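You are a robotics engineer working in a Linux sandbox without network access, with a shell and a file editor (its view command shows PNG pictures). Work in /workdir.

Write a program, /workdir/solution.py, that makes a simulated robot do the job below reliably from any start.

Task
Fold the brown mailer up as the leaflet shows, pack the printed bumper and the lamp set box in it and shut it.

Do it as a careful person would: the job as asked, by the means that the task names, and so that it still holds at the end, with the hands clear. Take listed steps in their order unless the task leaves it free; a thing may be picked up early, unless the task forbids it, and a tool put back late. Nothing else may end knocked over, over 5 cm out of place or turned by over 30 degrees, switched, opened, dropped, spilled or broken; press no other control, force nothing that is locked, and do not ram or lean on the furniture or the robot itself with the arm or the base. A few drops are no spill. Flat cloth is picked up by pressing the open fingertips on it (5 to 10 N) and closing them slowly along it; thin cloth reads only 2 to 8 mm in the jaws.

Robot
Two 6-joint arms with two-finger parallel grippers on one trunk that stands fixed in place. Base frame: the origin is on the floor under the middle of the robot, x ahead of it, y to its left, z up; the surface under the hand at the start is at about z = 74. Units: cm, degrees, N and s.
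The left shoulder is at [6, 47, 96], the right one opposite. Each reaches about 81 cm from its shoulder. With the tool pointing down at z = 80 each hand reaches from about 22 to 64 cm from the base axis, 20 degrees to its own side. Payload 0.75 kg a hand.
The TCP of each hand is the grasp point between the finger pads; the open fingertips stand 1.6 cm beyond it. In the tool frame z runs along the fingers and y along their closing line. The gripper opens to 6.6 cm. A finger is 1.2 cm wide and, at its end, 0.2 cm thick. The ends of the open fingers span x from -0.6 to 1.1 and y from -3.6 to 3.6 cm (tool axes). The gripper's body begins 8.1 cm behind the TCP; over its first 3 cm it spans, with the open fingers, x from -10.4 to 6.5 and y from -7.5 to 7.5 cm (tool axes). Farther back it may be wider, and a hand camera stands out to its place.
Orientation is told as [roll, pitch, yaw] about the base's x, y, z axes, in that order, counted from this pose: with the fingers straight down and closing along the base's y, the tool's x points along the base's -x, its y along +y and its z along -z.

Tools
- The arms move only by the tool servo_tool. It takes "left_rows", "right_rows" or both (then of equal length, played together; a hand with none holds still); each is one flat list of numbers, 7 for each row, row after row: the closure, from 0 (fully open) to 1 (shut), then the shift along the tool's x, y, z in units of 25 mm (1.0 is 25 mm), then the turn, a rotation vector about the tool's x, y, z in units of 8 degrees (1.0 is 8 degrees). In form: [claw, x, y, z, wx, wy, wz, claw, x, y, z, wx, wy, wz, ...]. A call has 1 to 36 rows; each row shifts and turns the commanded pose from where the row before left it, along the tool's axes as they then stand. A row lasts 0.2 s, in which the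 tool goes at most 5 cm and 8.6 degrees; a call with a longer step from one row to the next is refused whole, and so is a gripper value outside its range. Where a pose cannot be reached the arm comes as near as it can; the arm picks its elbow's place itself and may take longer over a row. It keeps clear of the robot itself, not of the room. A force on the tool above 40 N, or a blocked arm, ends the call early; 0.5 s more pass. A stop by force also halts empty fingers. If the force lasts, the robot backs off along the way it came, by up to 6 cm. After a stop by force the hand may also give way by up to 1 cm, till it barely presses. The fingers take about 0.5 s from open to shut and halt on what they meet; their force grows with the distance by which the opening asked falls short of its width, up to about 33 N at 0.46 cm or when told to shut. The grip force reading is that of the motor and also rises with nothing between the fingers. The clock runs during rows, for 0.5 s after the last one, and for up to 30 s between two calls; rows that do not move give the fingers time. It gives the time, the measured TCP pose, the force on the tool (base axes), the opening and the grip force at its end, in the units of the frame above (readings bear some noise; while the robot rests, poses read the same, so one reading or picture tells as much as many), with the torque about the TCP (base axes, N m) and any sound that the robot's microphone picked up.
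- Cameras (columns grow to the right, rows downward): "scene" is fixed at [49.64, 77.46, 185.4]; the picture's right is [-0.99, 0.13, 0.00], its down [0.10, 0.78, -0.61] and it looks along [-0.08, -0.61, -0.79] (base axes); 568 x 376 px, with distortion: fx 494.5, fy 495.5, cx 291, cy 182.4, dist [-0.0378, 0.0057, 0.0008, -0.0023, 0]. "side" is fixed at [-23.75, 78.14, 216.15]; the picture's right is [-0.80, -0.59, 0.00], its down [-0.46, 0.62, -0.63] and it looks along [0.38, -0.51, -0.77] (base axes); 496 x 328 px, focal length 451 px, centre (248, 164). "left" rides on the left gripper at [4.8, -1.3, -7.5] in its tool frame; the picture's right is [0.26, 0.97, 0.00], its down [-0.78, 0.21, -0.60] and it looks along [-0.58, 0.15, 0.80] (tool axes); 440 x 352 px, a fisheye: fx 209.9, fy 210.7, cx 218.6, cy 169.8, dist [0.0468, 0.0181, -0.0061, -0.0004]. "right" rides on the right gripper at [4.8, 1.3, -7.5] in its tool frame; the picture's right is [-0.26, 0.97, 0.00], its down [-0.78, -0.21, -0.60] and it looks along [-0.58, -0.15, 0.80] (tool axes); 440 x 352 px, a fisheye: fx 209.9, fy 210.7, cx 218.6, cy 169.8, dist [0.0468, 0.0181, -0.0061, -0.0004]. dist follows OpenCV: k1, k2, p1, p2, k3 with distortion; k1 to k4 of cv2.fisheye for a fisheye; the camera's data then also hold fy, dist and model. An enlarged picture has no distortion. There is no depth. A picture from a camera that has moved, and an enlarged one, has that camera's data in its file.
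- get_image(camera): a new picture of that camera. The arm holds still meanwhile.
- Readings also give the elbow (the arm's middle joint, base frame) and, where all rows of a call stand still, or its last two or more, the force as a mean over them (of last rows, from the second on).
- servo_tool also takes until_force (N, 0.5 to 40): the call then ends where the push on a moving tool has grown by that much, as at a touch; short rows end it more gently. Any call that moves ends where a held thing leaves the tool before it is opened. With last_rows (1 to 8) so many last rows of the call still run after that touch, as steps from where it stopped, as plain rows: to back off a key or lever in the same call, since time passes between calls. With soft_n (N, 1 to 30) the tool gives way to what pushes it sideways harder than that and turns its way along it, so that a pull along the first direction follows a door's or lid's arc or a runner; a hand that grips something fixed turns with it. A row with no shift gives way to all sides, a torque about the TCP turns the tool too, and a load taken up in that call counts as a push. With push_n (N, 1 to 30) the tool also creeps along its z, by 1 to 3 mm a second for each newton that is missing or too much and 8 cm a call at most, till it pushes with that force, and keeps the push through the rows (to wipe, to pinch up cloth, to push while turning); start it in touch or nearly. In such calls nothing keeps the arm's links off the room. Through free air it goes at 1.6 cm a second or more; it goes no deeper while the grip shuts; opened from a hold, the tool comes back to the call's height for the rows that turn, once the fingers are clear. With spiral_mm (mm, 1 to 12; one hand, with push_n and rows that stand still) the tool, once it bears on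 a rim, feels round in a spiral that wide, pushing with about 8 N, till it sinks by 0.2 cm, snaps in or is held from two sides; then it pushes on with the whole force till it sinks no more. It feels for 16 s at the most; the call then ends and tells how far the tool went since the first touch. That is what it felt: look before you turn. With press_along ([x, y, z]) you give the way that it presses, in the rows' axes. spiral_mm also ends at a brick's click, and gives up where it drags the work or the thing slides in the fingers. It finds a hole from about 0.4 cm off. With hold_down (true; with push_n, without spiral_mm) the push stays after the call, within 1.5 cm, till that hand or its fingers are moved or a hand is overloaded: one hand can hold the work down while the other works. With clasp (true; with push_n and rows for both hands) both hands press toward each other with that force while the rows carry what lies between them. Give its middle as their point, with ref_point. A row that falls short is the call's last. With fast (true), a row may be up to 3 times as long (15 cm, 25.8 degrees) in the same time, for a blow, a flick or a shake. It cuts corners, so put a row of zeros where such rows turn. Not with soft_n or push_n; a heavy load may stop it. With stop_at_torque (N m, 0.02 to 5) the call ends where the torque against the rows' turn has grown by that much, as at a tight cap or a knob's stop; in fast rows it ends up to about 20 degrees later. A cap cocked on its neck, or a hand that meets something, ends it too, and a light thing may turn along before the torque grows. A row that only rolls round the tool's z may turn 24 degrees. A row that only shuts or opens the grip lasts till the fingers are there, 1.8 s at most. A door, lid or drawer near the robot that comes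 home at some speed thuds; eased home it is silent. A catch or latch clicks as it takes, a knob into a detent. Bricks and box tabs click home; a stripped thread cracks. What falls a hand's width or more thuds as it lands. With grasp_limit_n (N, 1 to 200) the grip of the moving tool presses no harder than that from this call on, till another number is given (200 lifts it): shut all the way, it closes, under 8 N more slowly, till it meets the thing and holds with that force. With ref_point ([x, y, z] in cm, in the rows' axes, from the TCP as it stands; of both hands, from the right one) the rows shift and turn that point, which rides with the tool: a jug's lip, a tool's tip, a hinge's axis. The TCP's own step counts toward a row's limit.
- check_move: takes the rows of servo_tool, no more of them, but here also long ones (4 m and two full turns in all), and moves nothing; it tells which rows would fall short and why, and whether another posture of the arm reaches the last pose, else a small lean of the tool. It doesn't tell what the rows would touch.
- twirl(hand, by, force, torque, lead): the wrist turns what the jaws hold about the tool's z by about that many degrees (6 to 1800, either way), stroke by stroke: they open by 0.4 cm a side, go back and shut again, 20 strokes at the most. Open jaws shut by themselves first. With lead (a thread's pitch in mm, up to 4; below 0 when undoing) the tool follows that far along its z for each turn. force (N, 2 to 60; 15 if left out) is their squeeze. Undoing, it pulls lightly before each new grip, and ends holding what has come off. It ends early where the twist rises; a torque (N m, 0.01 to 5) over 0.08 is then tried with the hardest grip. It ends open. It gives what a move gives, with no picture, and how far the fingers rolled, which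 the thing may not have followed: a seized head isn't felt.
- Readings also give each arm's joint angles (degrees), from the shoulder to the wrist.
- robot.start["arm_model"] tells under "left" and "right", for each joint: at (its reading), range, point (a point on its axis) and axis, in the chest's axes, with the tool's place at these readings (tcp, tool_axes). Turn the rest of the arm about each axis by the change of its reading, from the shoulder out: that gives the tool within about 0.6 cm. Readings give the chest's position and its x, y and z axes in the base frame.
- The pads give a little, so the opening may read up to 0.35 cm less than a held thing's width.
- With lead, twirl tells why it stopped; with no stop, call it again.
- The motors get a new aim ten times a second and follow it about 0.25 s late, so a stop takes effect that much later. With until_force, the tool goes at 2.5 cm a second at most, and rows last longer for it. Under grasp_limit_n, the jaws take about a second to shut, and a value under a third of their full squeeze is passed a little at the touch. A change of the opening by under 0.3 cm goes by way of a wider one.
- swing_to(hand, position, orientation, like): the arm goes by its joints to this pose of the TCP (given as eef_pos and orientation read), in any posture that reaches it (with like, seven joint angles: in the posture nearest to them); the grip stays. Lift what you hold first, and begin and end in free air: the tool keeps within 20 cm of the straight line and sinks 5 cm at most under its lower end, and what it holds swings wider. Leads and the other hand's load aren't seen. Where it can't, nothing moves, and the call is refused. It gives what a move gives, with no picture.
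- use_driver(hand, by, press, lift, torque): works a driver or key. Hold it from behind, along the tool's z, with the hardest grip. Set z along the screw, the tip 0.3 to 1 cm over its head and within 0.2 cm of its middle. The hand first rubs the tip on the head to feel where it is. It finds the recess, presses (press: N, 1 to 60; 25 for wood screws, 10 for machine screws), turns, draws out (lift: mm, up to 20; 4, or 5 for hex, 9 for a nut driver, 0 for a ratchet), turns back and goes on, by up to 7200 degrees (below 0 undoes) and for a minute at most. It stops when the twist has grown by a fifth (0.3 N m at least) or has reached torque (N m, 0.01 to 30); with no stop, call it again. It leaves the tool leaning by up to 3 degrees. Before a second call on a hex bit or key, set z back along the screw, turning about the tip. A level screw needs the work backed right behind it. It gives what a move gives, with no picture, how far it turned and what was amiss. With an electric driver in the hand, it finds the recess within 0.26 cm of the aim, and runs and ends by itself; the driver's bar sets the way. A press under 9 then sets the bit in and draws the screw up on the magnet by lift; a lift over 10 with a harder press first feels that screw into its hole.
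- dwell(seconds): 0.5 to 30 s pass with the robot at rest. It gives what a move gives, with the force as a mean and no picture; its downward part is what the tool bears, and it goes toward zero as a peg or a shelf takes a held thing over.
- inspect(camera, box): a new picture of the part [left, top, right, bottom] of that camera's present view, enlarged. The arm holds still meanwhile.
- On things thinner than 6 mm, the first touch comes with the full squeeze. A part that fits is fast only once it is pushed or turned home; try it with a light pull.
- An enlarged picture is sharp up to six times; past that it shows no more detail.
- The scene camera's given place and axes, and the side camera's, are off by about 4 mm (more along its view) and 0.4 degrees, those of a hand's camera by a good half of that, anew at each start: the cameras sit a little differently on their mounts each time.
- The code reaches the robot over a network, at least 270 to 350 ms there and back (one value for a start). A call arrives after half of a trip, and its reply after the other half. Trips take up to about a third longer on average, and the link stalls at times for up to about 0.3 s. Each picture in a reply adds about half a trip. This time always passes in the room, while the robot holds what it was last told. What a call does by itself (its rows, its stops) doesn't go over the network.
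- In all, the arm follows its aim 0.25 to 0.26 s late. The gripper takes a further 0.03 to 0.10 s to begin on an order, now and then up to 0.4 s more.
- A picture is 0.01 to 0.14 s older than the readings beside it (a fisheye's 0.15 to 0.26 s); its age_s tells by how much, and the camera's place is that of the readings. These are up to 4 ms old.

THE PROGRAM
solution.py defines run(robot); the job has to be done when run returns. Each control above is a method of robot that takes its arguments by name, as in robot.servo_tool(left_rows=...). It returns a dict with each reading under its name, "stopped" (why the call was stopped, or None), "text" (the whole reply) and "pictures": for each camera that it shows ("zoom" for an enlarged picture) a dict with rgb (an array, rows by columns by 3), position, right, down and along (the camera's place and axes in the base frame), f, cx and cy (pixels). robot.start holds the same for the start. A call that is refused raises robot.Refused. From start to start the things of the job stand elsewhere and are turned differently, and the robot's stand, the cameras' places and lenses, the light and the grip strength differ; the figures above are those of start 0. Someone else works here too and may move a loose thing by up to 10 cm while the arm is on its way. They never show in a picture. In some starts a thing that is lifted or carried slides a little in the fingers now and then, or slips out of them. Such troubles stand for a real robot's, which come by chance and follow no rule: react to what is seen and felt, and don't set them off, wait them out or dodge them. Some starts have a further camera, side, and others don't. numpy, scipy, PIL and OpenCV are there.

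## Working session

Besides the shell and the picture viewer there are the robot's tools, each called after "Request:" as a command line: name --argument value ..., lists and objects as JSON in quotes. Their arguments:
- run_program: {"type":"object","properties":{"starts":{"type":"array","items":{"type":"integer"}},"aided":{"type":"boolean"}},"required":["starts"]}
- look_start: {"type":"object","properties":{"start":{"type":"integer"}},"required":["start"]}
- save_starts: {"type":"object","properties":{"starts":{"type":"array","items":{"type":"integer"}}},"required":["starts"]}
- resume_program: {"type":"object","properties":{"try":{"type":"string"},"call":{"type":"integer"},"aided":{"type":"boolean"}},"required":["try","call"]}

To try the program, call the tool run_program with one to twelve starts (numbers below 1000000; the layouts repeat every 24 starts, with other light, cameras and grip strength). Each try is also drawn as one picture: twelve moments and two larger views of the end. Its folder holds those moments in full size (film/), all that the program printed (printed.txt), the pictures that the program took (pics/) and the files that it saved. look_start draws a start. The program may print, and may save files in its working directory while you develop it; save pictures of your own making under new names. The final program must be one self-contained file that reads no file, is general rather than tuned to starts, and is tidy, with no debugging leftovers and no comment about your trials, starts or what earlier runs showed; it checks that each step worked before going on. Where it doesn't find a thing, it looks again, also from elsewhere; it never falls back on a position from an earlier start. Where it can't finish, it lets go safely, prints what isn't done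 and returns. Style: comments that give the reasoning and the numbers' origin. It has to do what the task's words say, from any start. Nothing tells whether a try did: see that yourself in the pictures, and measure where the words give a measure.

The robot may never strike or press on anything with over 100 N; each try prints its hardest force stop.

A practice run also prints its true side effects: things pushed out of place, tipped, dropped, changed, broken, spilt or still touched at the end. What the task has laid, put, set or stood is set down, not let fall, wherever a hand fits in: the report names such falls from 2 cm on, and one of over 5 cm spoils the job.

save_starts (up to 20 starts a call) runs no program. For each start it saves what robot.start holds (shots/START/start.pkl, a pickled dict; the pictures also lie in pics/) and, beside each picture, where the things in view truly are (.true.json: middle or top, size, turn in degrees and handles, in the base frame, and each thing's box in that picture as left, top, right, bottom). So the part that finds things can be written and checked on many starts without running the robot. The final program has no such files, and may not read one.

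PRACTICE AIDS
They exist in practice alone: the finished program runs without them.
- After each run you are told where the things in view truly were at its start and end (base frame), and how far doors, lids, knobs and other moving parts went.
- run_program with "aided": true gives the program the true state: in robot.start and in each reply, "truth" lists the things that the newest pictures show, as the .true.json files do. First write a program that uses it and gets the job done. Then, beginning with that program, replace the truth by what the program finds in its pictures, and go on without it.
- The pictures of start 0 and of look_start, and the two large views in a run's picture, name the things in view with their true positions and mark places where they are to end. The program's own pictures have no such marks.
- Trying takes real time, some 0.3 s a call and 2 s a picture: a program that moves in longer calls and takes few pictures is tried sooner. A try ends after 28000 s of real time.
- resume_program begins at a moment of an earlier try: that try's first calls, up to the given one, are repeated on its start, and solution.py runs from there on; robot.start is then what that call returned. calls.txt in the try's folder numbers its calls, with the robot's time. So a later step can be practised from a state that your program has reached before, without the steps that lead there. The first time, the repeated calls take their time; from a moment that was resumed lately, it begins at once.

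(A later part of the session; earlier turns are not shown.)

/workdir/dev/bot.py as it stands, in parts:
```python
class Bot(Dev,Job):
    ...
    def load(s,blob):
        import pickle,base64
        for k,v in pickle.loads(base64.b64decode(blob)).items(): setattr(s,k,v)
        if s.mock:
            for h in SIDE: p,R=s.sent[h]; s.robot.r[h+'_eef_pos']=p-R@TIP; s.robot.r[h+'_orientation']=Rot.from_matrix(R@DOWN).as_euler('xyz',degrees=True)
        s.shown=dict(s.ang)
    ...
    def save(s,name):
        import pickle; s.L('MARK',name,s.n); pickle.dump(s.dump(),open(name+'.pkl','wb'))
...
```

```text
truly, at the start (base frame, cm): brown mailer middle [32.1, 0.4, 74.1], turned -82.0 degrees; printed bumper middle [38.3, 27.6, 74.8], turned -68.0 degrees; brown mailer inside top [32.4, 0.4, 74.3], turned -82.0 degrees; lamp set box middle [27.7, -26.8, 74.9], turned -139.0 degrees; brown mailer right inner wall middle [34.6, -17.6, 74.1], turned to -0.0 degrees (shut 90.0, open 0.0); brown mailer left outer wall middle [30.4, 12.0, 74.1], turned to -0.0 degrees (shut 90.0, open 0.0); brown mailer right wall top middle [34.1, -14.5, 74.1], turned to -0.0 degrees (shut 90.0, open 0.0); brown mailer left front ear middle [22.7, 9.9, 74.1], turned to -0.0 degrees (shut 90.0, open 0.0); brown mailer right outer wall middle [33.7, -11.3, 74.1], turned to -0.0 degrees (shut 90.0, open 0.0); brown mailer left wall top middle [30.0, 15.2, 74.1], turned to -0.0 degrees (shut 90.0, open 0.0); brown mailer right front ear middle [25.7, -11.4, 74.1], turned to -0.0 degrees (shut 90.0, open 0.0); brown mailer left inner wall middle [29.5, 18.3, 74.1], turned to -0.0 degrees (shut 90.0, open 0.0); brown mailer left back ear middle [38.4, 12.1, 74.1], turned to 0.0 degrees (shut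 90.0, open 0.0); brown mailer front wall middle [24.1, -0.8, 74.1], turned to 0.0 degrees (shut 90.0, open 0.0); brown mailer right back ear middle [41.4, -9.2, 74.1], turned to 0.0 degrees (shut 90.0, open 0.0); brown mailer back wall middle [40.0, 1.5, 74.1], turned to -0.0 degrees (shut 90.0, open 0.0)
truly, at the end (base frame, cm): brown mailer middle [37.8, -0.8, 74.1], turned -87.0 degrees; printed bumper middle [36.5, -0.7, 75.1], turned -89.0 degrees; lamp set box middle [40.1, -3.0, 75.2], turned -87.0 degrees; brown mailer left wall top middle [37.3, 7.8, 80.0], turned to 86.1 degrees (shut 90.0, open 0.0); brown mailer left outer wall middle [37.3, 8.1, 77.1], turned to 89.5 degrees (shut 90.0, open 0.0); brown mailer left inner wall middle [37.3, 7.4, 77.2], turned to 93.2 degrees (shut 90.0, open 0.0); brown mailer right wall top middle [38.2, -9.3, 80.0], turned to 86.1 degrees (shut 90.0, open 0.0); brown mailer left lid wing middle [37.5, 6.9, 77.6], turned to 91.0 degrees (shut 90.0, open 0.0); brown mailer left front ear middle [34.4, 7.6, 76.9], turned to 89.5 degrees (shut 90.0, open 0.0); brown mailer left back ear middle [40.2, 7.9, 76.9], turned to 89.5 degrees (shut 90.0, open 0.0); brown mailer right front ear middle [35.3, -9.4, 76.9], turned to 89.9 degrees (shut 90.0, open 0.0); brown mailer right outer wall middle [38.2, -9.6, 77.1], turned to 89.5 degrees (shut 90.0, open 0.0); brown mailer right inner wall middle [38.2, -8.9, 77.2], turned to 93.2 degrees (shut 90.0, open 0.0); brown mailer right lid wing middle [38.2, -8.1, 77.6], turned to 100.1 degrees (shut 90.0, open 0.0); brown mailer lid middle [37.8, -0.8, 79.7], turned to 91.3 degrees (shut 90.0, open 0.0); brown mailer tuck flap middle [32.9, -1.0, 76.9], turned to 88.2 degrees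 (shut 90.0, open 0.0)
truly, parts that move: brown mailer right inner wall turns from 90 (shut) to 0 (open) degrees: -0 at the start, -0 to 108.8 on the way, 93.2 at the end; brown mailer left outer wall turns from 90 (shut) to 0 (open) degrees: -0 at the start, -0.1 to 90.6 on the way, 89.5 at the end; brown mailer right wall top turns from 90 (shut) to 0 (open) degrees: -0 at the start, -1.1 to 98.4 on the way, 86.1 at the end; brown mailer left front ear turns from 90 (shut) to 0 (open) degrees: -0 at the start, -39.4 to 172 on the way, 89.5 at the end; brown mailer right outer wall turns from 90 (shut) to 0 (open) degrees: -0 at the start, -9.8 to 90.5 on the way, 89.5 at the end; brown mailer left wall top turns from 90 (shut) to 0 (open) degrees: -0 at the start, -1 to 97.6 on the way, 86.1 at the end; brown mailer right front ear turns from 90 (shut) to 0 (open) degrees: -0 at the start, -6.9 to 172 on the way, 89.9 at the end; brown mailer left inner wall turns from 90 (shut) to 0 (open) degrees: -0 at the start, -0 to 109 on the way, 93.2 at the end
The mailer is folded, packed and shut.

start 129: the program ran to its end; ended at 904 s after 456 calls; force stops 0; side effects: none; picture: runs/078_start129/film.png
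truly, at the start (base frame, cm): brown mailer middle [37.9, -11.2, 74.1], turned -86.0 degrees; printed bumper middle [49.3, 27.1, 74.8], turned 28.0 degrees; brown mailer inside top [38.3, -11.2, 74.3], turned -86.0 degrees; lamp set box middle [38.9, -43.6, 74.9], turned 179.0 degrees; brown mailer left inner wall middle [36.7, 6.9, 74.1], turned to -0.0 degrees (shut 90.0, open 0.0); brown mailer left wall top middle [36.9, 3.8, 74.1], turned to -0.0 degrees (shut 90.0, open 0.0); brown mailer left outer wall middle [37.1, 0.5, 74.1], turned to -0.0 degrees (shut 90.0, open 0.0); brown mailer left front ear middle [29.3, -1.0, 74.1], turned to -0.0 degrees (shut 90.0, open 0.0); brown mailer right inner wall middle [39.1, -29.3, 74.1], turned to -0.0 degrees (shut 90.0, open 0.0); brown mailer right wall top middle [38.9, -26.2, 74.1], turned to -0.0 degrees (shut 90.0, open 0.0); brown mailer left back ear middle [45.1, 0.0, 74.1], turned to 0.0 degrees (shut 90.0, open 0.0); brown mailer right back ear middle [46.5, -21.4, 74.1], turned to 0.0 degrees (shut 90.0, open 0.0); brown mailer right outer wall middle [38.7, -22.9, 74.1], turned to -0.0 degrees (shut 90.0, open 0.0); brown mailer right lid wing middle [54.5, -19.9, 74.1], turned to 0.0 degrees (shut 90.0, open 0.0); brown mailer front wall middle [29.9, -11.7, 74.1], turned to 0.0 degrees (shut 90.0, open 0.0); brown mailer left lid wing middle [53.2, -0.4, 74.1], turned to 0.0 degrees (shut 90.0, open 0.0)
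truly, at the end (base frame, cm): brown mailer middle [38.0, -0.6, 74.1], turned -90.0 degrees; printed bumper middle [36.3, -0.6, 75.1], turned -91.0 degrees; brown mailer inside top [38.4, -0.6, 74.3], turned -90.0 degrees; lamp set box middle [40.2, -3.2, 75.2], turned -92.0 degrees; brown mailer left wall top middle [37.9, 8.0, 80.0], turned to 85.0 degrees (shut 90.0, open 0.0); brown mailer left outer wall middle [37.9, 8.3, 77.1], turned to 89.5 degrees (shut 90.0, open 0.0); brown mailer left inner wall middle [37.9, 7.6, 77.2], turned to 94.3 degrees (shut 90.0, open 0.0); brown mailer right wall top middle [38.0, -9.1, 80.0], turned to 83.8 degrees (shut 90.0, open 0.0); brown mailer right outer wall middle [38.0, -9.4, 77.1], turned to 89.6 degrees (shut 90.0, open 0.0); brown mailer right inner wall middle [38.0, -8.7, 77.2], turned to 95.5 degrees (shut 90.0, open 0.0); brown mailer right lid wing middle [38.1, -7.9, 77.6], turned to 100.0 degrees (shut 90.0, open 0.0); brown mailer lid middle [38.0, -0.6, 79.7], turned to 91.3 degrees (shut 90.0, open 0.0); brown mailer tuck flap middle [33.1, -0.6, 76.9], turned to 88.2 degrees (shut 90.0, open 0.0); brown mailer front wall middle [32.8, -0.6, 77.0], turned to 88.6 degrees (shut 90.0, open 0.0); brown mailer back wall middle [43.1, -0.5, 77.1], turned to 91.3 degrees (shut 90.0, open 0.0); beadlock ring middle [35.5, 37.5, 74.3], turned -90.0 degrees
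truly, parts that move: brown mailer left inner wall turns from 90 (shut) to 0 (open) degrees: -0 at the start, -0 to 109 on the way, 94.3 at the end; brown mailer left wall top turns from 90 (shut) to 0 (open) degrees: -0 at the start, -2.1 to 97.9 on the way, 85 at the end; brown mailer left outer wall turns from 90 (shut) to 0 (open) degrees: -0 at the start, -0 to 90.9 on the way, 89.5 at the end; brown mailer left front ear turns from 90 (shut) to 0 (open) degrees: -0 at the start, -39.1 to 172 on the way, 89.5 at the end; brown mailer right inner wall turns from 90 (shut) to 0 (open) degrees: -0 at the start, -0 to 99.5 on the way, 95.5 at the end; brown mailer right wall top turns from 90 (shut) to 0 (open) degrees: -0 at the start, -1.9 to 97.6 on the way, 83.8 at the end; brown mailer left back ear turns from 90 (shut) to 0 (open) degrees: 0 at the start, -73.5 to 172 on the way, 89.5 at the end; brown mailer right back ear turns from 90 (shut) to 0 (open) degrees: 0 at the start, -27.7 to 172 on the way, 91.1 at the end
The mailer is folded, packed and shut.

start 130: the program ran to its end; ended at 872 s after 452 calls; force stops 0; side effects: none; picture: runs/078_start130/film.png
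truly, at the start (base frame, cm): brown mailer middle [31.7, 1.8, 74.1], turned -117.0 degrees; printed bumper middle [53.8, 19.4, 74.8], turned -78.0 degrees; brown mailer inside top [32.0, 1.6, 74.3], turned -117.0 degrees; lamp set box middle [34.3, -28.1, 74.9], turned -163.0 degrees; brown mailer right lid wing middle [41.4, -14.2, 74.1], turned to 0.0 degrees (shut 90.0, open 0.0); brown mailer right back ear middle [33.8, -11.4, 74.1], turned to 0.0 degrees (shut 90.0, open 0.0); brown mailer lid middle [45.8, -5.5, 74.1], turned to -0.0 degrees (shut 90.0, open 0.0); brown mailer back wall middle [38.8, -1.9, 74.1], turned to -0.0 degrees (shut 90.0, open 0.0); brown mailer right outer wall middle [26.3, -8.7, 74.1], turned to -0.0 degrees (shut 90.0, open 0.0); brown mailer tuck flap middle [52.5, -8.9, 74.1], turned to -0.0 degrees (shut 90.0, open 0.0); brown mailer right wall top middle [24.8, -11.5, 74.1], turned to -0.0 degrees (shut 90.0, open 0.0); brown mailer right inner wall middle [23.4, -14.3, 74.1], turned to -0.0 degrees (shut 90.0, open 0.0); brown mailer left lid wing middle [50.4, 3.2, 74.1], turned to 0.0 degrees (shut 90.0, open 0.0); brown mailer left front ear middle [29.5, 15.0, 74.1], turned to -0.0 degrees (shut 90.0, open 0.0); brown mailer left outer wall middle [37.0, 12.2, 74.1], turned to -0.0 degrees (shut 90.0, open 0.0); brown mailer left wall top middle [38.5, 15.1, 74.1], turned to -0.0 degrees (shut 90.0, open 0.0)
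truly, at the end (base frame, cm): brown mailer middle [36.9, -1.0, 74.1], turned -90.0 degrees; printed bumper middle [35.5, -1.0, 75.1], turned -92.0 degrees; brown mailer inside top [37.3, -1.0, 74.3], turned -90.0 degrees; brown mailer left wall top middle [36.9, 7.5, 80.0], turned to 84.0 degrees (shut 90.0, open 0.0); brown mailer left outer wall middle [36.9, 7.8, 77.1], turned to 89.5 degrees (shut 90.0, open 0.0); brown mailer right wall top middle [37.0, -9.5, 80.0], turned to 86.6 degrees (shut 90.0, open 0.0); brown mailer left inner wall middle [36.9, 7.1, 77.2], turned to 95.2 degrees (shut 90.0, open 0.0); brown mailer left lid wing middle [37.0, 6.7, 77.6], turned to 91.0 degrees (shut 90.0, open 0.0); brown mailer right outer wall middle [37.0, -9.9, 77.1], turned to 89.5 degrees (shut 90.0, open 0.0); brown mailer right inner wall middle [37.0, -9.2, 77.2], turned to 92.6 degrees (shut 90.0, open 0.0); brown mailer right lid wing middle [37.0, -8.5, 77.6], turned to 96.6 degrees (shut 90.0, open 0.0); brown mailer right back ear middle [39.8, -9.5, 76.9], turned to 89.7 degrees (shut 90.0, open 0.0); brown mailer lid middle [36.9, -1.0, 79.7], turned to 91.4 degrees (shut 90.0, open 0.0); brown mailer front wall middle [31.7, -1.0, 77.0], turned to 89.0 degrees (shut 90.0, open 0.0); brown mailer back wall middle [42.0, -1.0, 77.1], turned to 91.3 degrees (shut 90.0, open 0.0); beadlock ring middle [35.5, 52.5, 74.3], turned -90.0 degrees
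truly, parts that move: brown mailer right lid wing turns from 90 (shut) to 0 (open) degrees: 0 at the start, 0 to 172 on the way, 96.6 at the end; brown mailer right back ear turns from 90 (shut) to 0 (open) degrees: 0 at the start, -25.8 to 172 on the way, 89.7 at the end; brown mailer lid turns from 90 (shut) to 0 (open) degrees: -0 at the start, -63.4 to 91.4 on the way, 91.4 at the end; brown mailer back wall turns from 90 (shut) to 0 (open) degrees: -0 at the start, -0 to 147.1 on the way, 91.3 at the end; brown mailer right outer wall turns from 90 (shut) to 0 (open) degrees: -0 at the start, -11.2 to 90.8 on the way, 89.5 at the end; brown mailer tuck flap turns from 90 (shut) to 0 (open) degrees: -0 at the start, -0.5 to 111.8 on the way, 88.2 at the end; brown mailer right wall top turns from 90 (shut) to 0 (open) degrees: -0 at the start, -0.6 to 98.2 on the way, 86.6 at the end; brown mailer right inner wall turns from 90 (shut) to 0 (open) degrees: -0 at the start, -0 to 99.4 on the way, 92.6 at the end
The mailer is folded, packed and shut.

start 131: the program ran to its end; ended at 916 s after 469 calls; force stops 0; side effects: none; picture: runs/078_start131/film.png
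truly, at the start (base frame, cm): brown mailer middle [32.3, 1.4, 74.1], turned -124.0 degrees; printed bumper middle [27.7, 26.2, 74.8], turned 129.0 degrees; brown mailer inside top [32.6, 1.2, 74.3], turned -124.0 degrees; lamp set box middle [44.2, -27.2, 74.9], turned -113.0 degrees; brown mailer right back ear middle [32.9, -11.9, 74.1], turned to 0.0 degrees (shut 90.0, open 0.0); brown mailer right lid wing middle [40.1, -15.6, 74.1], turned to 0.0 degrees (shut 90.0, open 0.0); brown mailer right outer wall middle [25.8, -8.4, 74.1], turned to -0.0 degrees (shut 90.0, open 0.0); brown mailer right wall top middle [24.0, -11.0, 74.1], turned to -0.0 degrees (shut 90.0, open 0.0); brown mailer back wall middle [39.0, -3.1, 74.1], turned to -0.0 degrees (shut 90.0, open 0.0); brown mailer right inner wall middle [22.2, -13.7, 74.1], turned to -0.0 degrees (shut 90.0, open 0.0); brown mailer lid middle [45.5, -7.4, 74.1], turned to -0.0 degrees (shut 90.0, open 0.0); brown mailer right front ear middle [19.7, -3.1, 74.1], turned to -0.0 degrees (shut 90.0, open 0.0); brown mailer tuck flap middle [51.8, -11.6, 74.1], turned to -0.0 degrees (shut 90.0, open 0.0); brown mailer front wall middle [25.6, 5.9, 74.1], turned to 0.0 degrees (shut 90.0, open 0.0); brown mailer left back ear middle [44.8, 6.0, 74.1], turned to 0.0 degrees (shut 90.0, open 0.0); brown mailer left front ear middle [31.7, 14.7, 74.1], turned to -0.0 degrees (shut 90.0, open 0.0)
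truly, at the end (base frame, cm): brown mailer middle [37.6, -0.3, 74.1], turned -89.0 degrees; printed bumper middle [36.1, 0.0, 75.1], turned 89.0 degrees; brown mailer inside top [38.0, -0.2, 74.3], turned -89.0 degrees; lamp set box middle [39.9, -2.4, 75.2], turned -88.0 degrees; brown mailer left wall top middle [37.5, 8.3, 80.0], turned to 81.1 degrees (shut 90.0, open 0.0); brown mailer left outer wall middle [37.5, 8.6, 77.1], turned to 89.6 degrees (shut 90.0, open 0.0); brown mailer left inner wall middle [37.5, 7.9, 77.2], turned to 98.1 degrees (shut 90.0, open 0.0); brown mailer left front ear middle [34.5, 8.2, 77.0], turned to 89.5 degrees (shut 90.0, open 0.0); brown mailer left lid wing middle [37.6, 7.4, 77.6], turned to 91.9 degrees (shut 90.0, open 0.0); brown mailer right wall top middle [37.7, -8.8, 80.0], turned to 83.6 degrees (shut 90.0, open 0.0); brown mailer left back ear middle [40.3, 8.3, 76.9], turned to 89.5 degrees (shut 90.0, open 0.0); brown mailer right front ear middle [34.8, -8.8, 77.0], turned to 89.9 degrees (shut 90.0, open 0.0); brown mailer right outer wall middle [37.7, -9.1, 77.1], turned to 89.6 degrees (shut 90.0, open 0.0); brown mailer right inner wall middle [37.7, -8.4, 77.2], turned to 95.7 degrees (shut 90.0, open 0.0); brown mailer right back ear middle [40.6, -8.7, 76.9], turned to 90.0 degrees (shut 90.0, open 0.0); brown mailer lid middle [37.6, -0.3, 79.7], turned to 91.3 degrees (shut 90.0, open 0.0)
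truly, parts that move: brown mailer right back ear turns from 90 (shut) to 0 (open) degrees: 0 at the start, -26.8 to 172 on the way, 90 at the end; brown mailer right lid wing turns from 90 (shut) to 0 (open) degrees: 0 at the start, 0 to 172 on the way, 99.8 at the end; brown mailer right outer wall turns from 90 (shut) to 0 (open) degrees: -0 at the start, -16.9 to 90.7 on the way, 89.6 at the end; brown mailer right wall top turns from 90 (shut) to 0 (open) degrees: -0 at the start, -1.8 to 97.4 on the way, 83.6 at the end; brown mailer back wall turns from 90 (shut) to 0 (open) degrees: -0 at the start, -0.1 to 147.4 on the way, 91.3 at the end; brown mailer right inner wall turns from 90 (shut) to 0 (open) degrees: -0 at the start, -0.1 to 108.8 on the way, 95.7 at the end; brown mailer lid turns from 90 (shut) to 0 (open) degrees: -0 at the start, -53.9 to 91.4 on the way, 91.3 at the end; brown mailer right front ear turns from 90 (shut) to 0 (open) degrees: -0 at the start, -6.7 to 172 on the way, 89.9 at the end
The mailer is folded, packed and shut.
```

```bash
cd /workdir; for d in runs/078_*; do echo "${d:9} $(cat $d/printed.txt | tr '\n' ' ' | cut -c1-200)"; done
```

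```text
start120 The mailer is folded, packed and shut. 
start121 The mailer is folded, packed and shut. 
start122 The mailer is folded, packed and shut. 
start123 The mailer is folded, packed and shut. 
start124 The mailer is folded, packed and shut. 
start125 The mailer is folded, packed and shut. 
start126 The mailer is folded, packed and shut. 
start127 The mailer is folded, packed and shut. 
start128 The mailer is folded, packed and shut. 
start129 The mailer is folded, packed and shut. 
start130 The mailer is folded, packed and shut. 
start131 The mailer is folded, packed and shut. 
```

```bash
cd /workdir && cp solution.py old/077/solution.py && md5sum solution.py && ls runs/078_start120/film && tail -45 runs/078_start120/calls.txt | cut -c1-70 | grep -n -i "image" ; cat > dev/endpics.py <<'E'
import glob,json,sys,numpy as np
from PIL import Image,ImageDraw
# per start: the last left-hand picture taken right above the open tray, and the last picture of all
tiles=[]
for d in sorted(glob.glob(f'runs/{sys.argv[1]}_*')):
    fs=sorted(glob.glob(d+'/pics/*_left.json'))
    def above(f):
        p=json.load(open(f))['position']; return 6<p[1]<19.5 and p[2]>93 and 28<p[0]<40
    a=[f for f in fs if above(f)][-1]
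    for f in(a,fs[-1]):
        im=Image.open(f[:-4]+'png').convert('RGB').crop((90,20,350,280)); ImageDraw.Draw(im).text((3,3),d[9:]+' '+f.split('/')[-1][:3],fill=(0,255,0)); tiles.append(im)
W=6; M=Image.new('RGB',(260*W,260*((len(tiles)+W-1)//W)))
for i,t in enumerate(tiles): M.paste(t,(260*(i%W),260*(i//W)))
M.save('/tmp/ends.png')
E
python3 dev/endpics.py 078
```

```text
68a045286e448b21fa23ec1e9b96f30d  solution.py
00_0s.png
01_31s.png
02_63s.png
03_101s.png
04_154s.png
05_223s.png
06_314s.png
07_438s.png
08_608s.png
09_716s.png
10_763s.png
11_887s.png
1:389 785.7 s get_image
8:396 797.6 s get_image
10:398 799.8 s get_image
11:399 800.4 s get_image
34:422 853.9 s get_image
45:433 887.1 s get_image
```

View /tmp/ends.png

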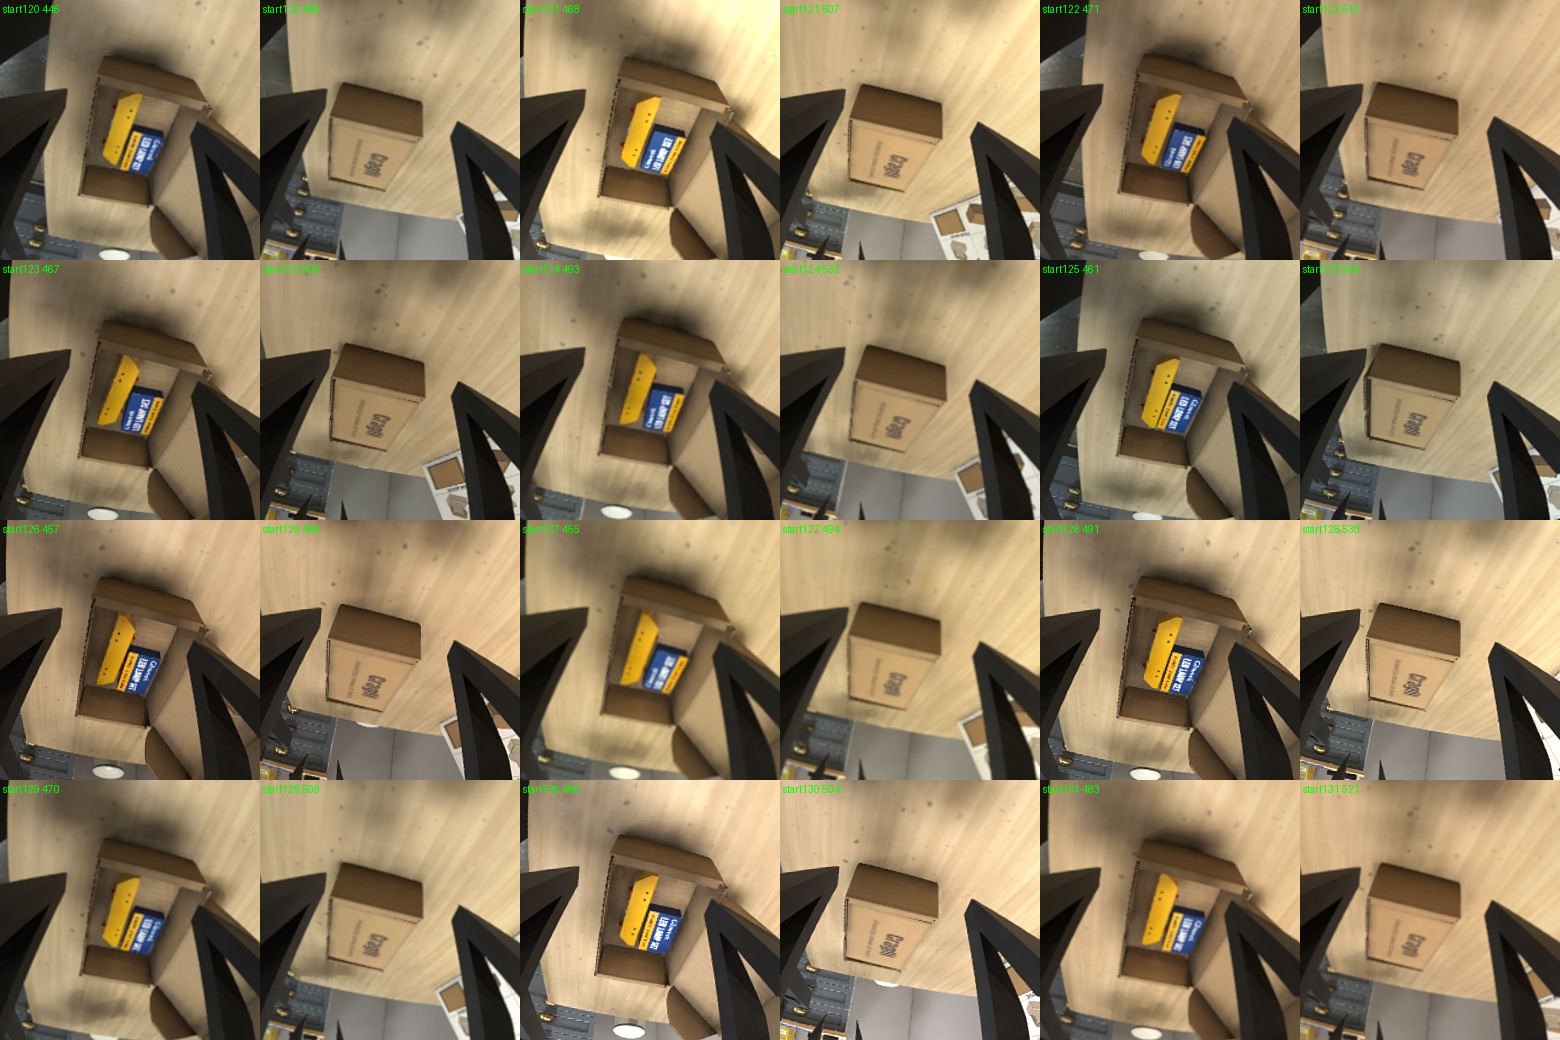

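```bash
cd /workdir && md5sum solution.py old/077/solution.py && wc solution.py
```

```text
68a045286e448b21fa23ec1e9b96f30d  solution.py
68a045286e448b21fa23ec1e9b96f30d  old/077/solution.py
 1398 10900 77687 solution.py
```

Request:
run_program --starts '[132,133,134,135,136,137,138,139,140,141,142,143]' --aided false

```text
start 132: the program ran to its end; ended at 888 s after 449 calls; force stops 0; side effects: none; picture: runs/079_start132/film.png
truly, at the start (base frame, cm): brown mailer middle [34.9, -3.2, 74.1], turned -111.0 degrees; printed bumper middle [41.5, 21.8, 74.8], turned 5.0 degrees; brown mailer inside top [35.3, -3.3, 74.3], turned -111.0 degrees; lamp set box middle [31.8, -30.3, 74.9], turned -34.0 degrees; brown mailer right wall top middle [29.4, -17.1, 74.1], turned to -0.0 degrees (shut 90.0, open 0.0); brown mailer right outer wall middle [30.6, -14.1, 74.1], turned to -0.0 degrees (shut 90.0, open 0.0); brown mailer right inner wall middle [28.3, -20.1, 74.1], turned to -0.0 degrees (shut 90.0, open 0.0); brown mailer left front ear middle [31.5, 9.7, 74.1], turned to -0.0 degrees (shut 90.0, open 0.0); brown mailer right back ear middle [38.4, -16.1, 74.1], turned to 0.0 degrees (shut 90.0, open 0.0); brown mailer left outer wall middle [39.2, 7.8, 74.1], turned to -0.0 degrees (shut 90.0, open 0.0); brown mailer left wall top middle [40.4, 10.8, 74.1], turned to -0.0 degrees (shut 90.0, open 0.0); brown mailer right front ear middle [23.6, -10.3, 74.1], turned to -0.0 degrees (shut 90.0, open 0.0); brown mailer left inner wall middle [41.5, 13.7, 74.1], turned to -0.0 degrees (shut 90.0, open 0.0); brown mailer front wall middle [27.5, -0.3, 74.1], turned to 0.0 degrees (shut 90.0, open 0.0); brown mailer right lid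 wing middle [46.2, -18.1, 74.1], turned to 0.0 degrees (shut 90.0, open 0.0); brown mailer back wall middle [42.4, -6.1, 74.1], turned to -0.0 degrees (shut 90.0, open 0.0)
truly, at the end (base frame, cm): brown mailer middle [38.1, -0.5, 74.1], turned -87.0 degrees; printed bumper middle [36.6, -0.1, 75.1], turned -88.0 degrees; brown mailer inside top [38.5, -0.4, 74.3], turned -87.0 degrees; lamp set box middle [40.2, -2.7, 75.2], turned 93.0 degrees; brown mailer left wall top middle [37.6, 8.1, 80.0], turned to 81.0 degrees (shut 90.0, open 0.0); brown mailer left outer wall middle [37.6, 8.4, 77.1], turned to 89.6 degrees (shut 90.0, open 0.0); brown mailer left inner wall middle [37.6, 7.7, 77.2], turned to 98.2 degrees (shut 90.0, open 0.0); brown mailer left lid wing middle [37.7, 7.2, 77.6], turned to 89.8 degrees (shut 90.0, open 0.0); brown mailer right wall top middle [38.5, -9.0, 80.0], turned to 84.1 degrees (shut 90.0, open 0.0); brown mailer right outer wall middle [38.6, -9.3, 77.1], turned to 89.6 degrees (shut 90.0, open 0.0); brown mailer right inner wall middle [38.5, -8.6, 77.2], turned to 95.2 degrees (shut 90.0, open 0.0); brown mailer right lid wing middle [38.6, -7.8, 77.6], turned to 99.9 degrees (shut 90.0, open 0.0); brown mailer lid middle [38.1, -0.5, 79.7], turned to 91.4 degrees (shut 90.0, open 0.0); brown mailer back wall middle [43.1, -0.2, 77.1], turned to 91.3 degrees (shut 90.0, open 0.0); brown mailer tuck flap middle [33.2, -0.7, 76.9], turned to 88.2 degrees (shut 90.0, open 0.0); brown mailer front wall middle [32.9, -0.8, 77.0], turned to 89.0 degrees (shut 90.0, open 0.0)
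truly, parts that move: brown mailer right wall top turns from 90 (shut) to 0 (open) degrees: -0 at the start, -0.8 to 95.9 on the way, 84.1 at the end; brown mailer right outer wall turns from 90 (shut) to 0 (open) degrees: -0 at the start, -5.7 to 90.6 on the way, 89.6 at the end; brown mailer right inner wall turns from 90 (shut) to 0 (open) degrees: -0 at the start, -0 to 109.4 on the way, 95.2 at the end; brown mailer left front ear turns from 90 (shut) to 0 (open) degrees: -0 at the start, -40.1 to 172 on the way, 89.5 at the end; brown mailer right back ear turns from 90 (shut) to 0 (open) degrees: 0 at the start, -20.2 to 172 on the way, 89.7 at the end; brown mailer left outer wall turns from 90 (shut) to 0 (open) degrees: -0 at the start, -0 to 90.9 on the way, 89.6 at the end; brown mailer left wall top turns from 90 (shut) to 0 (open) degrees: -0 at the start, -1.9 to 95.9 on the way, 81 at the end; brown mailer right front ear turns from 90 (shut) to 0 (open) degrees: -0 at the start, -4.7 to 172 on the way, 89.5 at the end
The mailer is folded, packed and shut.

start 133: the program ran to its end; ended at 930 s after 450 calls; force stops 0; side effects: none; picture: runs/079_start133/film.png
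truly, at the start (base frame, cm): brown mailer middle [32.1, 2.6, 74.1], turned -110.0 degrees; printed bumper middle [33.8, 30.9, 74.8], turned 129.0 degrees; brown mailer inside top [32.5, 2.5, 74.3], turned -110.0 degrees; lamp set box middle [36.5, -24.6, 74.9], turned 167.0 degrees; brown mailer left inner wall middle [38.3, 19.7, 74.1], turned to -0.0 degrees (shut 90.0, open 0.0); brown mailer left wall top middle [37.2, 16.7, 74.1], turned to -0.0 degrees (shut 90.0, open 0.0); brown mailer left outer wall middle [36.1, 13.7, 74.1], turned to -0.0 degrees (shut 90.0, open 0.0); brown mailer left back ear middle [43.2, 10.0, 74.1], turned to 0.0 degrees (shut 90.0, open 0.0); brown mailer left front ear middle [28.3, 15.4, 74.1], turned to -0.0 degrees (shut 90.0, open 0.0); brown mailer left lid wing middle [50.5, 6.4, 74.1], turned to 0.0 degrees (shut 90.0, open 0.0); brown mailer back wall middle [39.7, -0.1, 74.1], turned to -0.0 degrees (shut 90.0, open 0.0); brown mailer right outer wall middle [28.1, -8.4, 74.1], turned to -0.0 degrees (shut 90.0, open 0.0); brown mailer right wall top middle [27.0, -11.5, 74.1], turned to -0.0 degrees (shut 90.0, open 0.0); brown mailer front wall middle [24.6, 5.4, 74.1], turned to 0.0 degrees (shut 90.0, open 0.0); brown mailer right inner wall middle [25.9, -14.4, 74.1], turned to -0.0 degrees (shut 90.0, open 0.0); brown mailer right front ear middle [21.0, -4.8, 74.1], turned to -0.0 degrees (shut 90.0, open 0.0)
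truly, at the end (base frame, cm): brown mailer middle [37.6, -0.7, 74.1], turned -89.0 degrees; printed bumper middle [35.9, -0.3, 75.1], turned 88.0 degrees; lamp set box middle [39.7, -3.1, 75.2], turned 91.0 degrees; brown mailer left wall top middle [37.4, 7.8, 80.0], turned to 83.7 degrees (shut 90.0, open 0.0); brown mailer left outer wall middle [37.4, 8.2, 77.1], turned to 89.5 degrees (shut 90.0, open 0.0); brown mailer left inner wall middle [37.4, 7.4, 77.2], turned to 95.6 degrees (shut 90.0, open 0.0); brown mailer right wall top middle [37.7, -9.2, 80.0], turned to 84.2 degrees (shut 90.0, open 0.0); brown mailer left lid wing middle [37.5, 6.9, 77.6], turned to 93.5 degrees (shut 90.0, open 0.0); brown mailer right outer wall middle [37.7, -9.5, 77.1], turned to 89.6 degrees (shut 90.0, open 0.0); brown mailer right inner wall middle [37.7, -8.8, 77.2], turned to 95.1 degrees (shut 90.0, open 0.0); brown mailer right lid wing middle [37.8, -8.0, 77.6], turned to 100.1 degrees (shut 90.0, open 0.0); brown mailer lid middle [37.6, -0.7, 79.7], turned to 91.3 degrees (shut 90.0, open 0.0); brown mailer tuck flap middle [32.7, -0.8, 76.9], turned to 88.2 degrees (shut 90.0, open 0.0); brown mailer front wall middle [32.3, -0.8, 77.0], turned to 88.6 degrees (shut 90.0, open 0.0); brown mailer back wall middle [42.6, -0.6, 77.1], turned to 91.3 degrees (shut 90.0, open 0.0); beadlock ring middle [35.5, 52.5, 74.3], turned -90.0 degrees
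truly, parts that move: brown mailer left inner wall turns from 90 (shut) to 0 (open) degrees: -0 at the start, -0 to 108.7 on the way, 95.6 at the end; brown mailer left wall top turns from 90 (shut) to 0 (open) degrees: -0 at the start, -0 to 97.9 on the way, 83.7 at the end; brown mailer left outer wall turns from 90 (shut) to 0 (open) degrees: -0 at the start, -0 to 90.6 on the way, 89.5 at the end; brown mailer left back ear turns from 90 (shut) to 0 (open) degrees: 0 at the start, -74.6 to 172 on the way, 89.5 at the end; brown mailer left front ear turns from 90 (shut) to 0 (open) degrees: -0 at the start, -38.8 to 172 on the way, 89.5 at the end; brown mailer left lid wing turns from 90 (shut) to 0 (open) degrees: 0 at the start, 0 to 172 on the way, 93.5 at the end; brown mailer back wall turns from 90 (shut) to 0 (open) degrees: -0 at the start, -0.2 to 147.1 on the way, 91.3 at the end; brown mailer right outer wall turns from 90 (shut) to 0 (open) degrees: -0 at the start, -21.4 to 90.7 on the way, 89.6 at the end
The mailer is folded, packed and shut.

start 134: the program ran to its end; ended at 906 s after 444 calls; force stops 0; side effects: none; picture: runs/079_start134/film.png
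truly, at the start (base frame, cm): brown mailer middle [35.6, -12.5, 74.1], turned -100.0 degrees; printed bumper middle [40.7, 13.5, 74.8], turned 171.0 degrees; brown mailer inside top [36.0, -12.6, 74.3], turned -100.0 degrees; lamp set box middle [53.9, -33.5, 74.9], turned 38.0 degrees; brown mailer right inner wall middle [32.4, -30.4, 74.1], turned to -0.0 degrees (shut 90.0, open 0.0); brown mailer right wall top middle [32.9, -27.3, 74.1], turned to -0.0 degrees (shut 90.0, open 0.0); brown mailer left wall top middle [38.3, 2.2, 74.1], turned to -0.0 degrees (shut 90.0, open 0.0); brown mailer left outer wall middle [37.7, -0.9, 74.1], turned to -0.0 degrees (shut 90.0, open 0.0); brown mailer right back ear middle [41.5, -24.5, 74.1], turned to 0.0 degrees (shut 90.0, open 0.0); brown mailer left inner wall middle [38.8, 5.3, 74.1], turned to -0.0 degrees (shut 90.0, open 0.0); brown mailer left front ear middle [29.7, -0.5, 74.1], turned to -0.0 degrees (shut 90.0, open 0.0); brown mailer right outer wall middle [33.5, -24.1, 74.1], turned to -0.0 degrees (shut 90.0, open 0.0); brown mailer right lid wing middle [49.6, -25.0, 74.1], turned to 0.0 degrees (shut 90.0, open 0.0); brown mailer left back ear middle [45.3, -3.3, 74.1], turned to 0.0 degrees (shut 90.0, open 0.0); brown mailer front wall middle [27.7, -11.1, 74.1], turned to 0.0 degrees (shut 90.0, open 0.0); brown mailer right front ear middle [25.9, -21.7, 74.1], turned to -0.0 degrees (shut 90.0, open 0.0)
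truly, at the end (base frame, cm): brown mailer middle [37.7, -0.9, 74.1], turned -88.0 degrees; printed bumper middle [36.0, -0.5, 75.1], turned 90.0 degrees; brown mailer inside top [38.1, -0.8, 74.3], turned -88.0 degrees; lamp set box middle [40.1, -3.2, 75.2], turned 93.0 degrees; brown mailer left wall top middle [37.4, 7.7, 80.0], turned to 84.4 degrees (shut 90.0, open 0.0); brown mailer left outer wall middle [37.3, 8.0, 77.1], turned to 89.5 degrees (shut 90.0, open 0.0); brown mailer right wall top middle [38.0, -9.4, 80.0], turned to 85.2 degrees (shut 90.0, open 0.0); brown mailer left inner wall middle [37.4, 7.3, 77.2], turned to 94.9 degrees (shut 90.0, open 0.0); brown mailer left lid wing middle [37.5, 6.9, 77.6], turned to 89.7 degrees (shut 90.0, open 0.0); brown mailer right outer wall middle [38.0, -9.7, 77.1], turned to 89.6 degrees (shut 90.0, open 0.0); brown mailer right inner wall middle [38.0, -9.0, 77.2], turned to 94.1 degrees (shut 90.0, open 0.0); brown mailer right lid wing middle [38.1, -8.2, 77.6], turned to 100.0 degrees (shut 90.0, open 0.0); brown mailer lid middle [37.7, -0.9, 79.7], turned to 91.3 degrees (shut 90.0, open 0.0); brown mailer tuck flap middle [32.8, -1.0, 76.9], turned to 88.2 degrees (shut 90.0, open 0.0); beadlock ring middle [40.5, 37.5, 74.3], turned -90.0 degrees; brown mailer front wall middle [32.5, -1.0, 77.0], turned to 88.7 degrees (shut 90.0, open 0.0)
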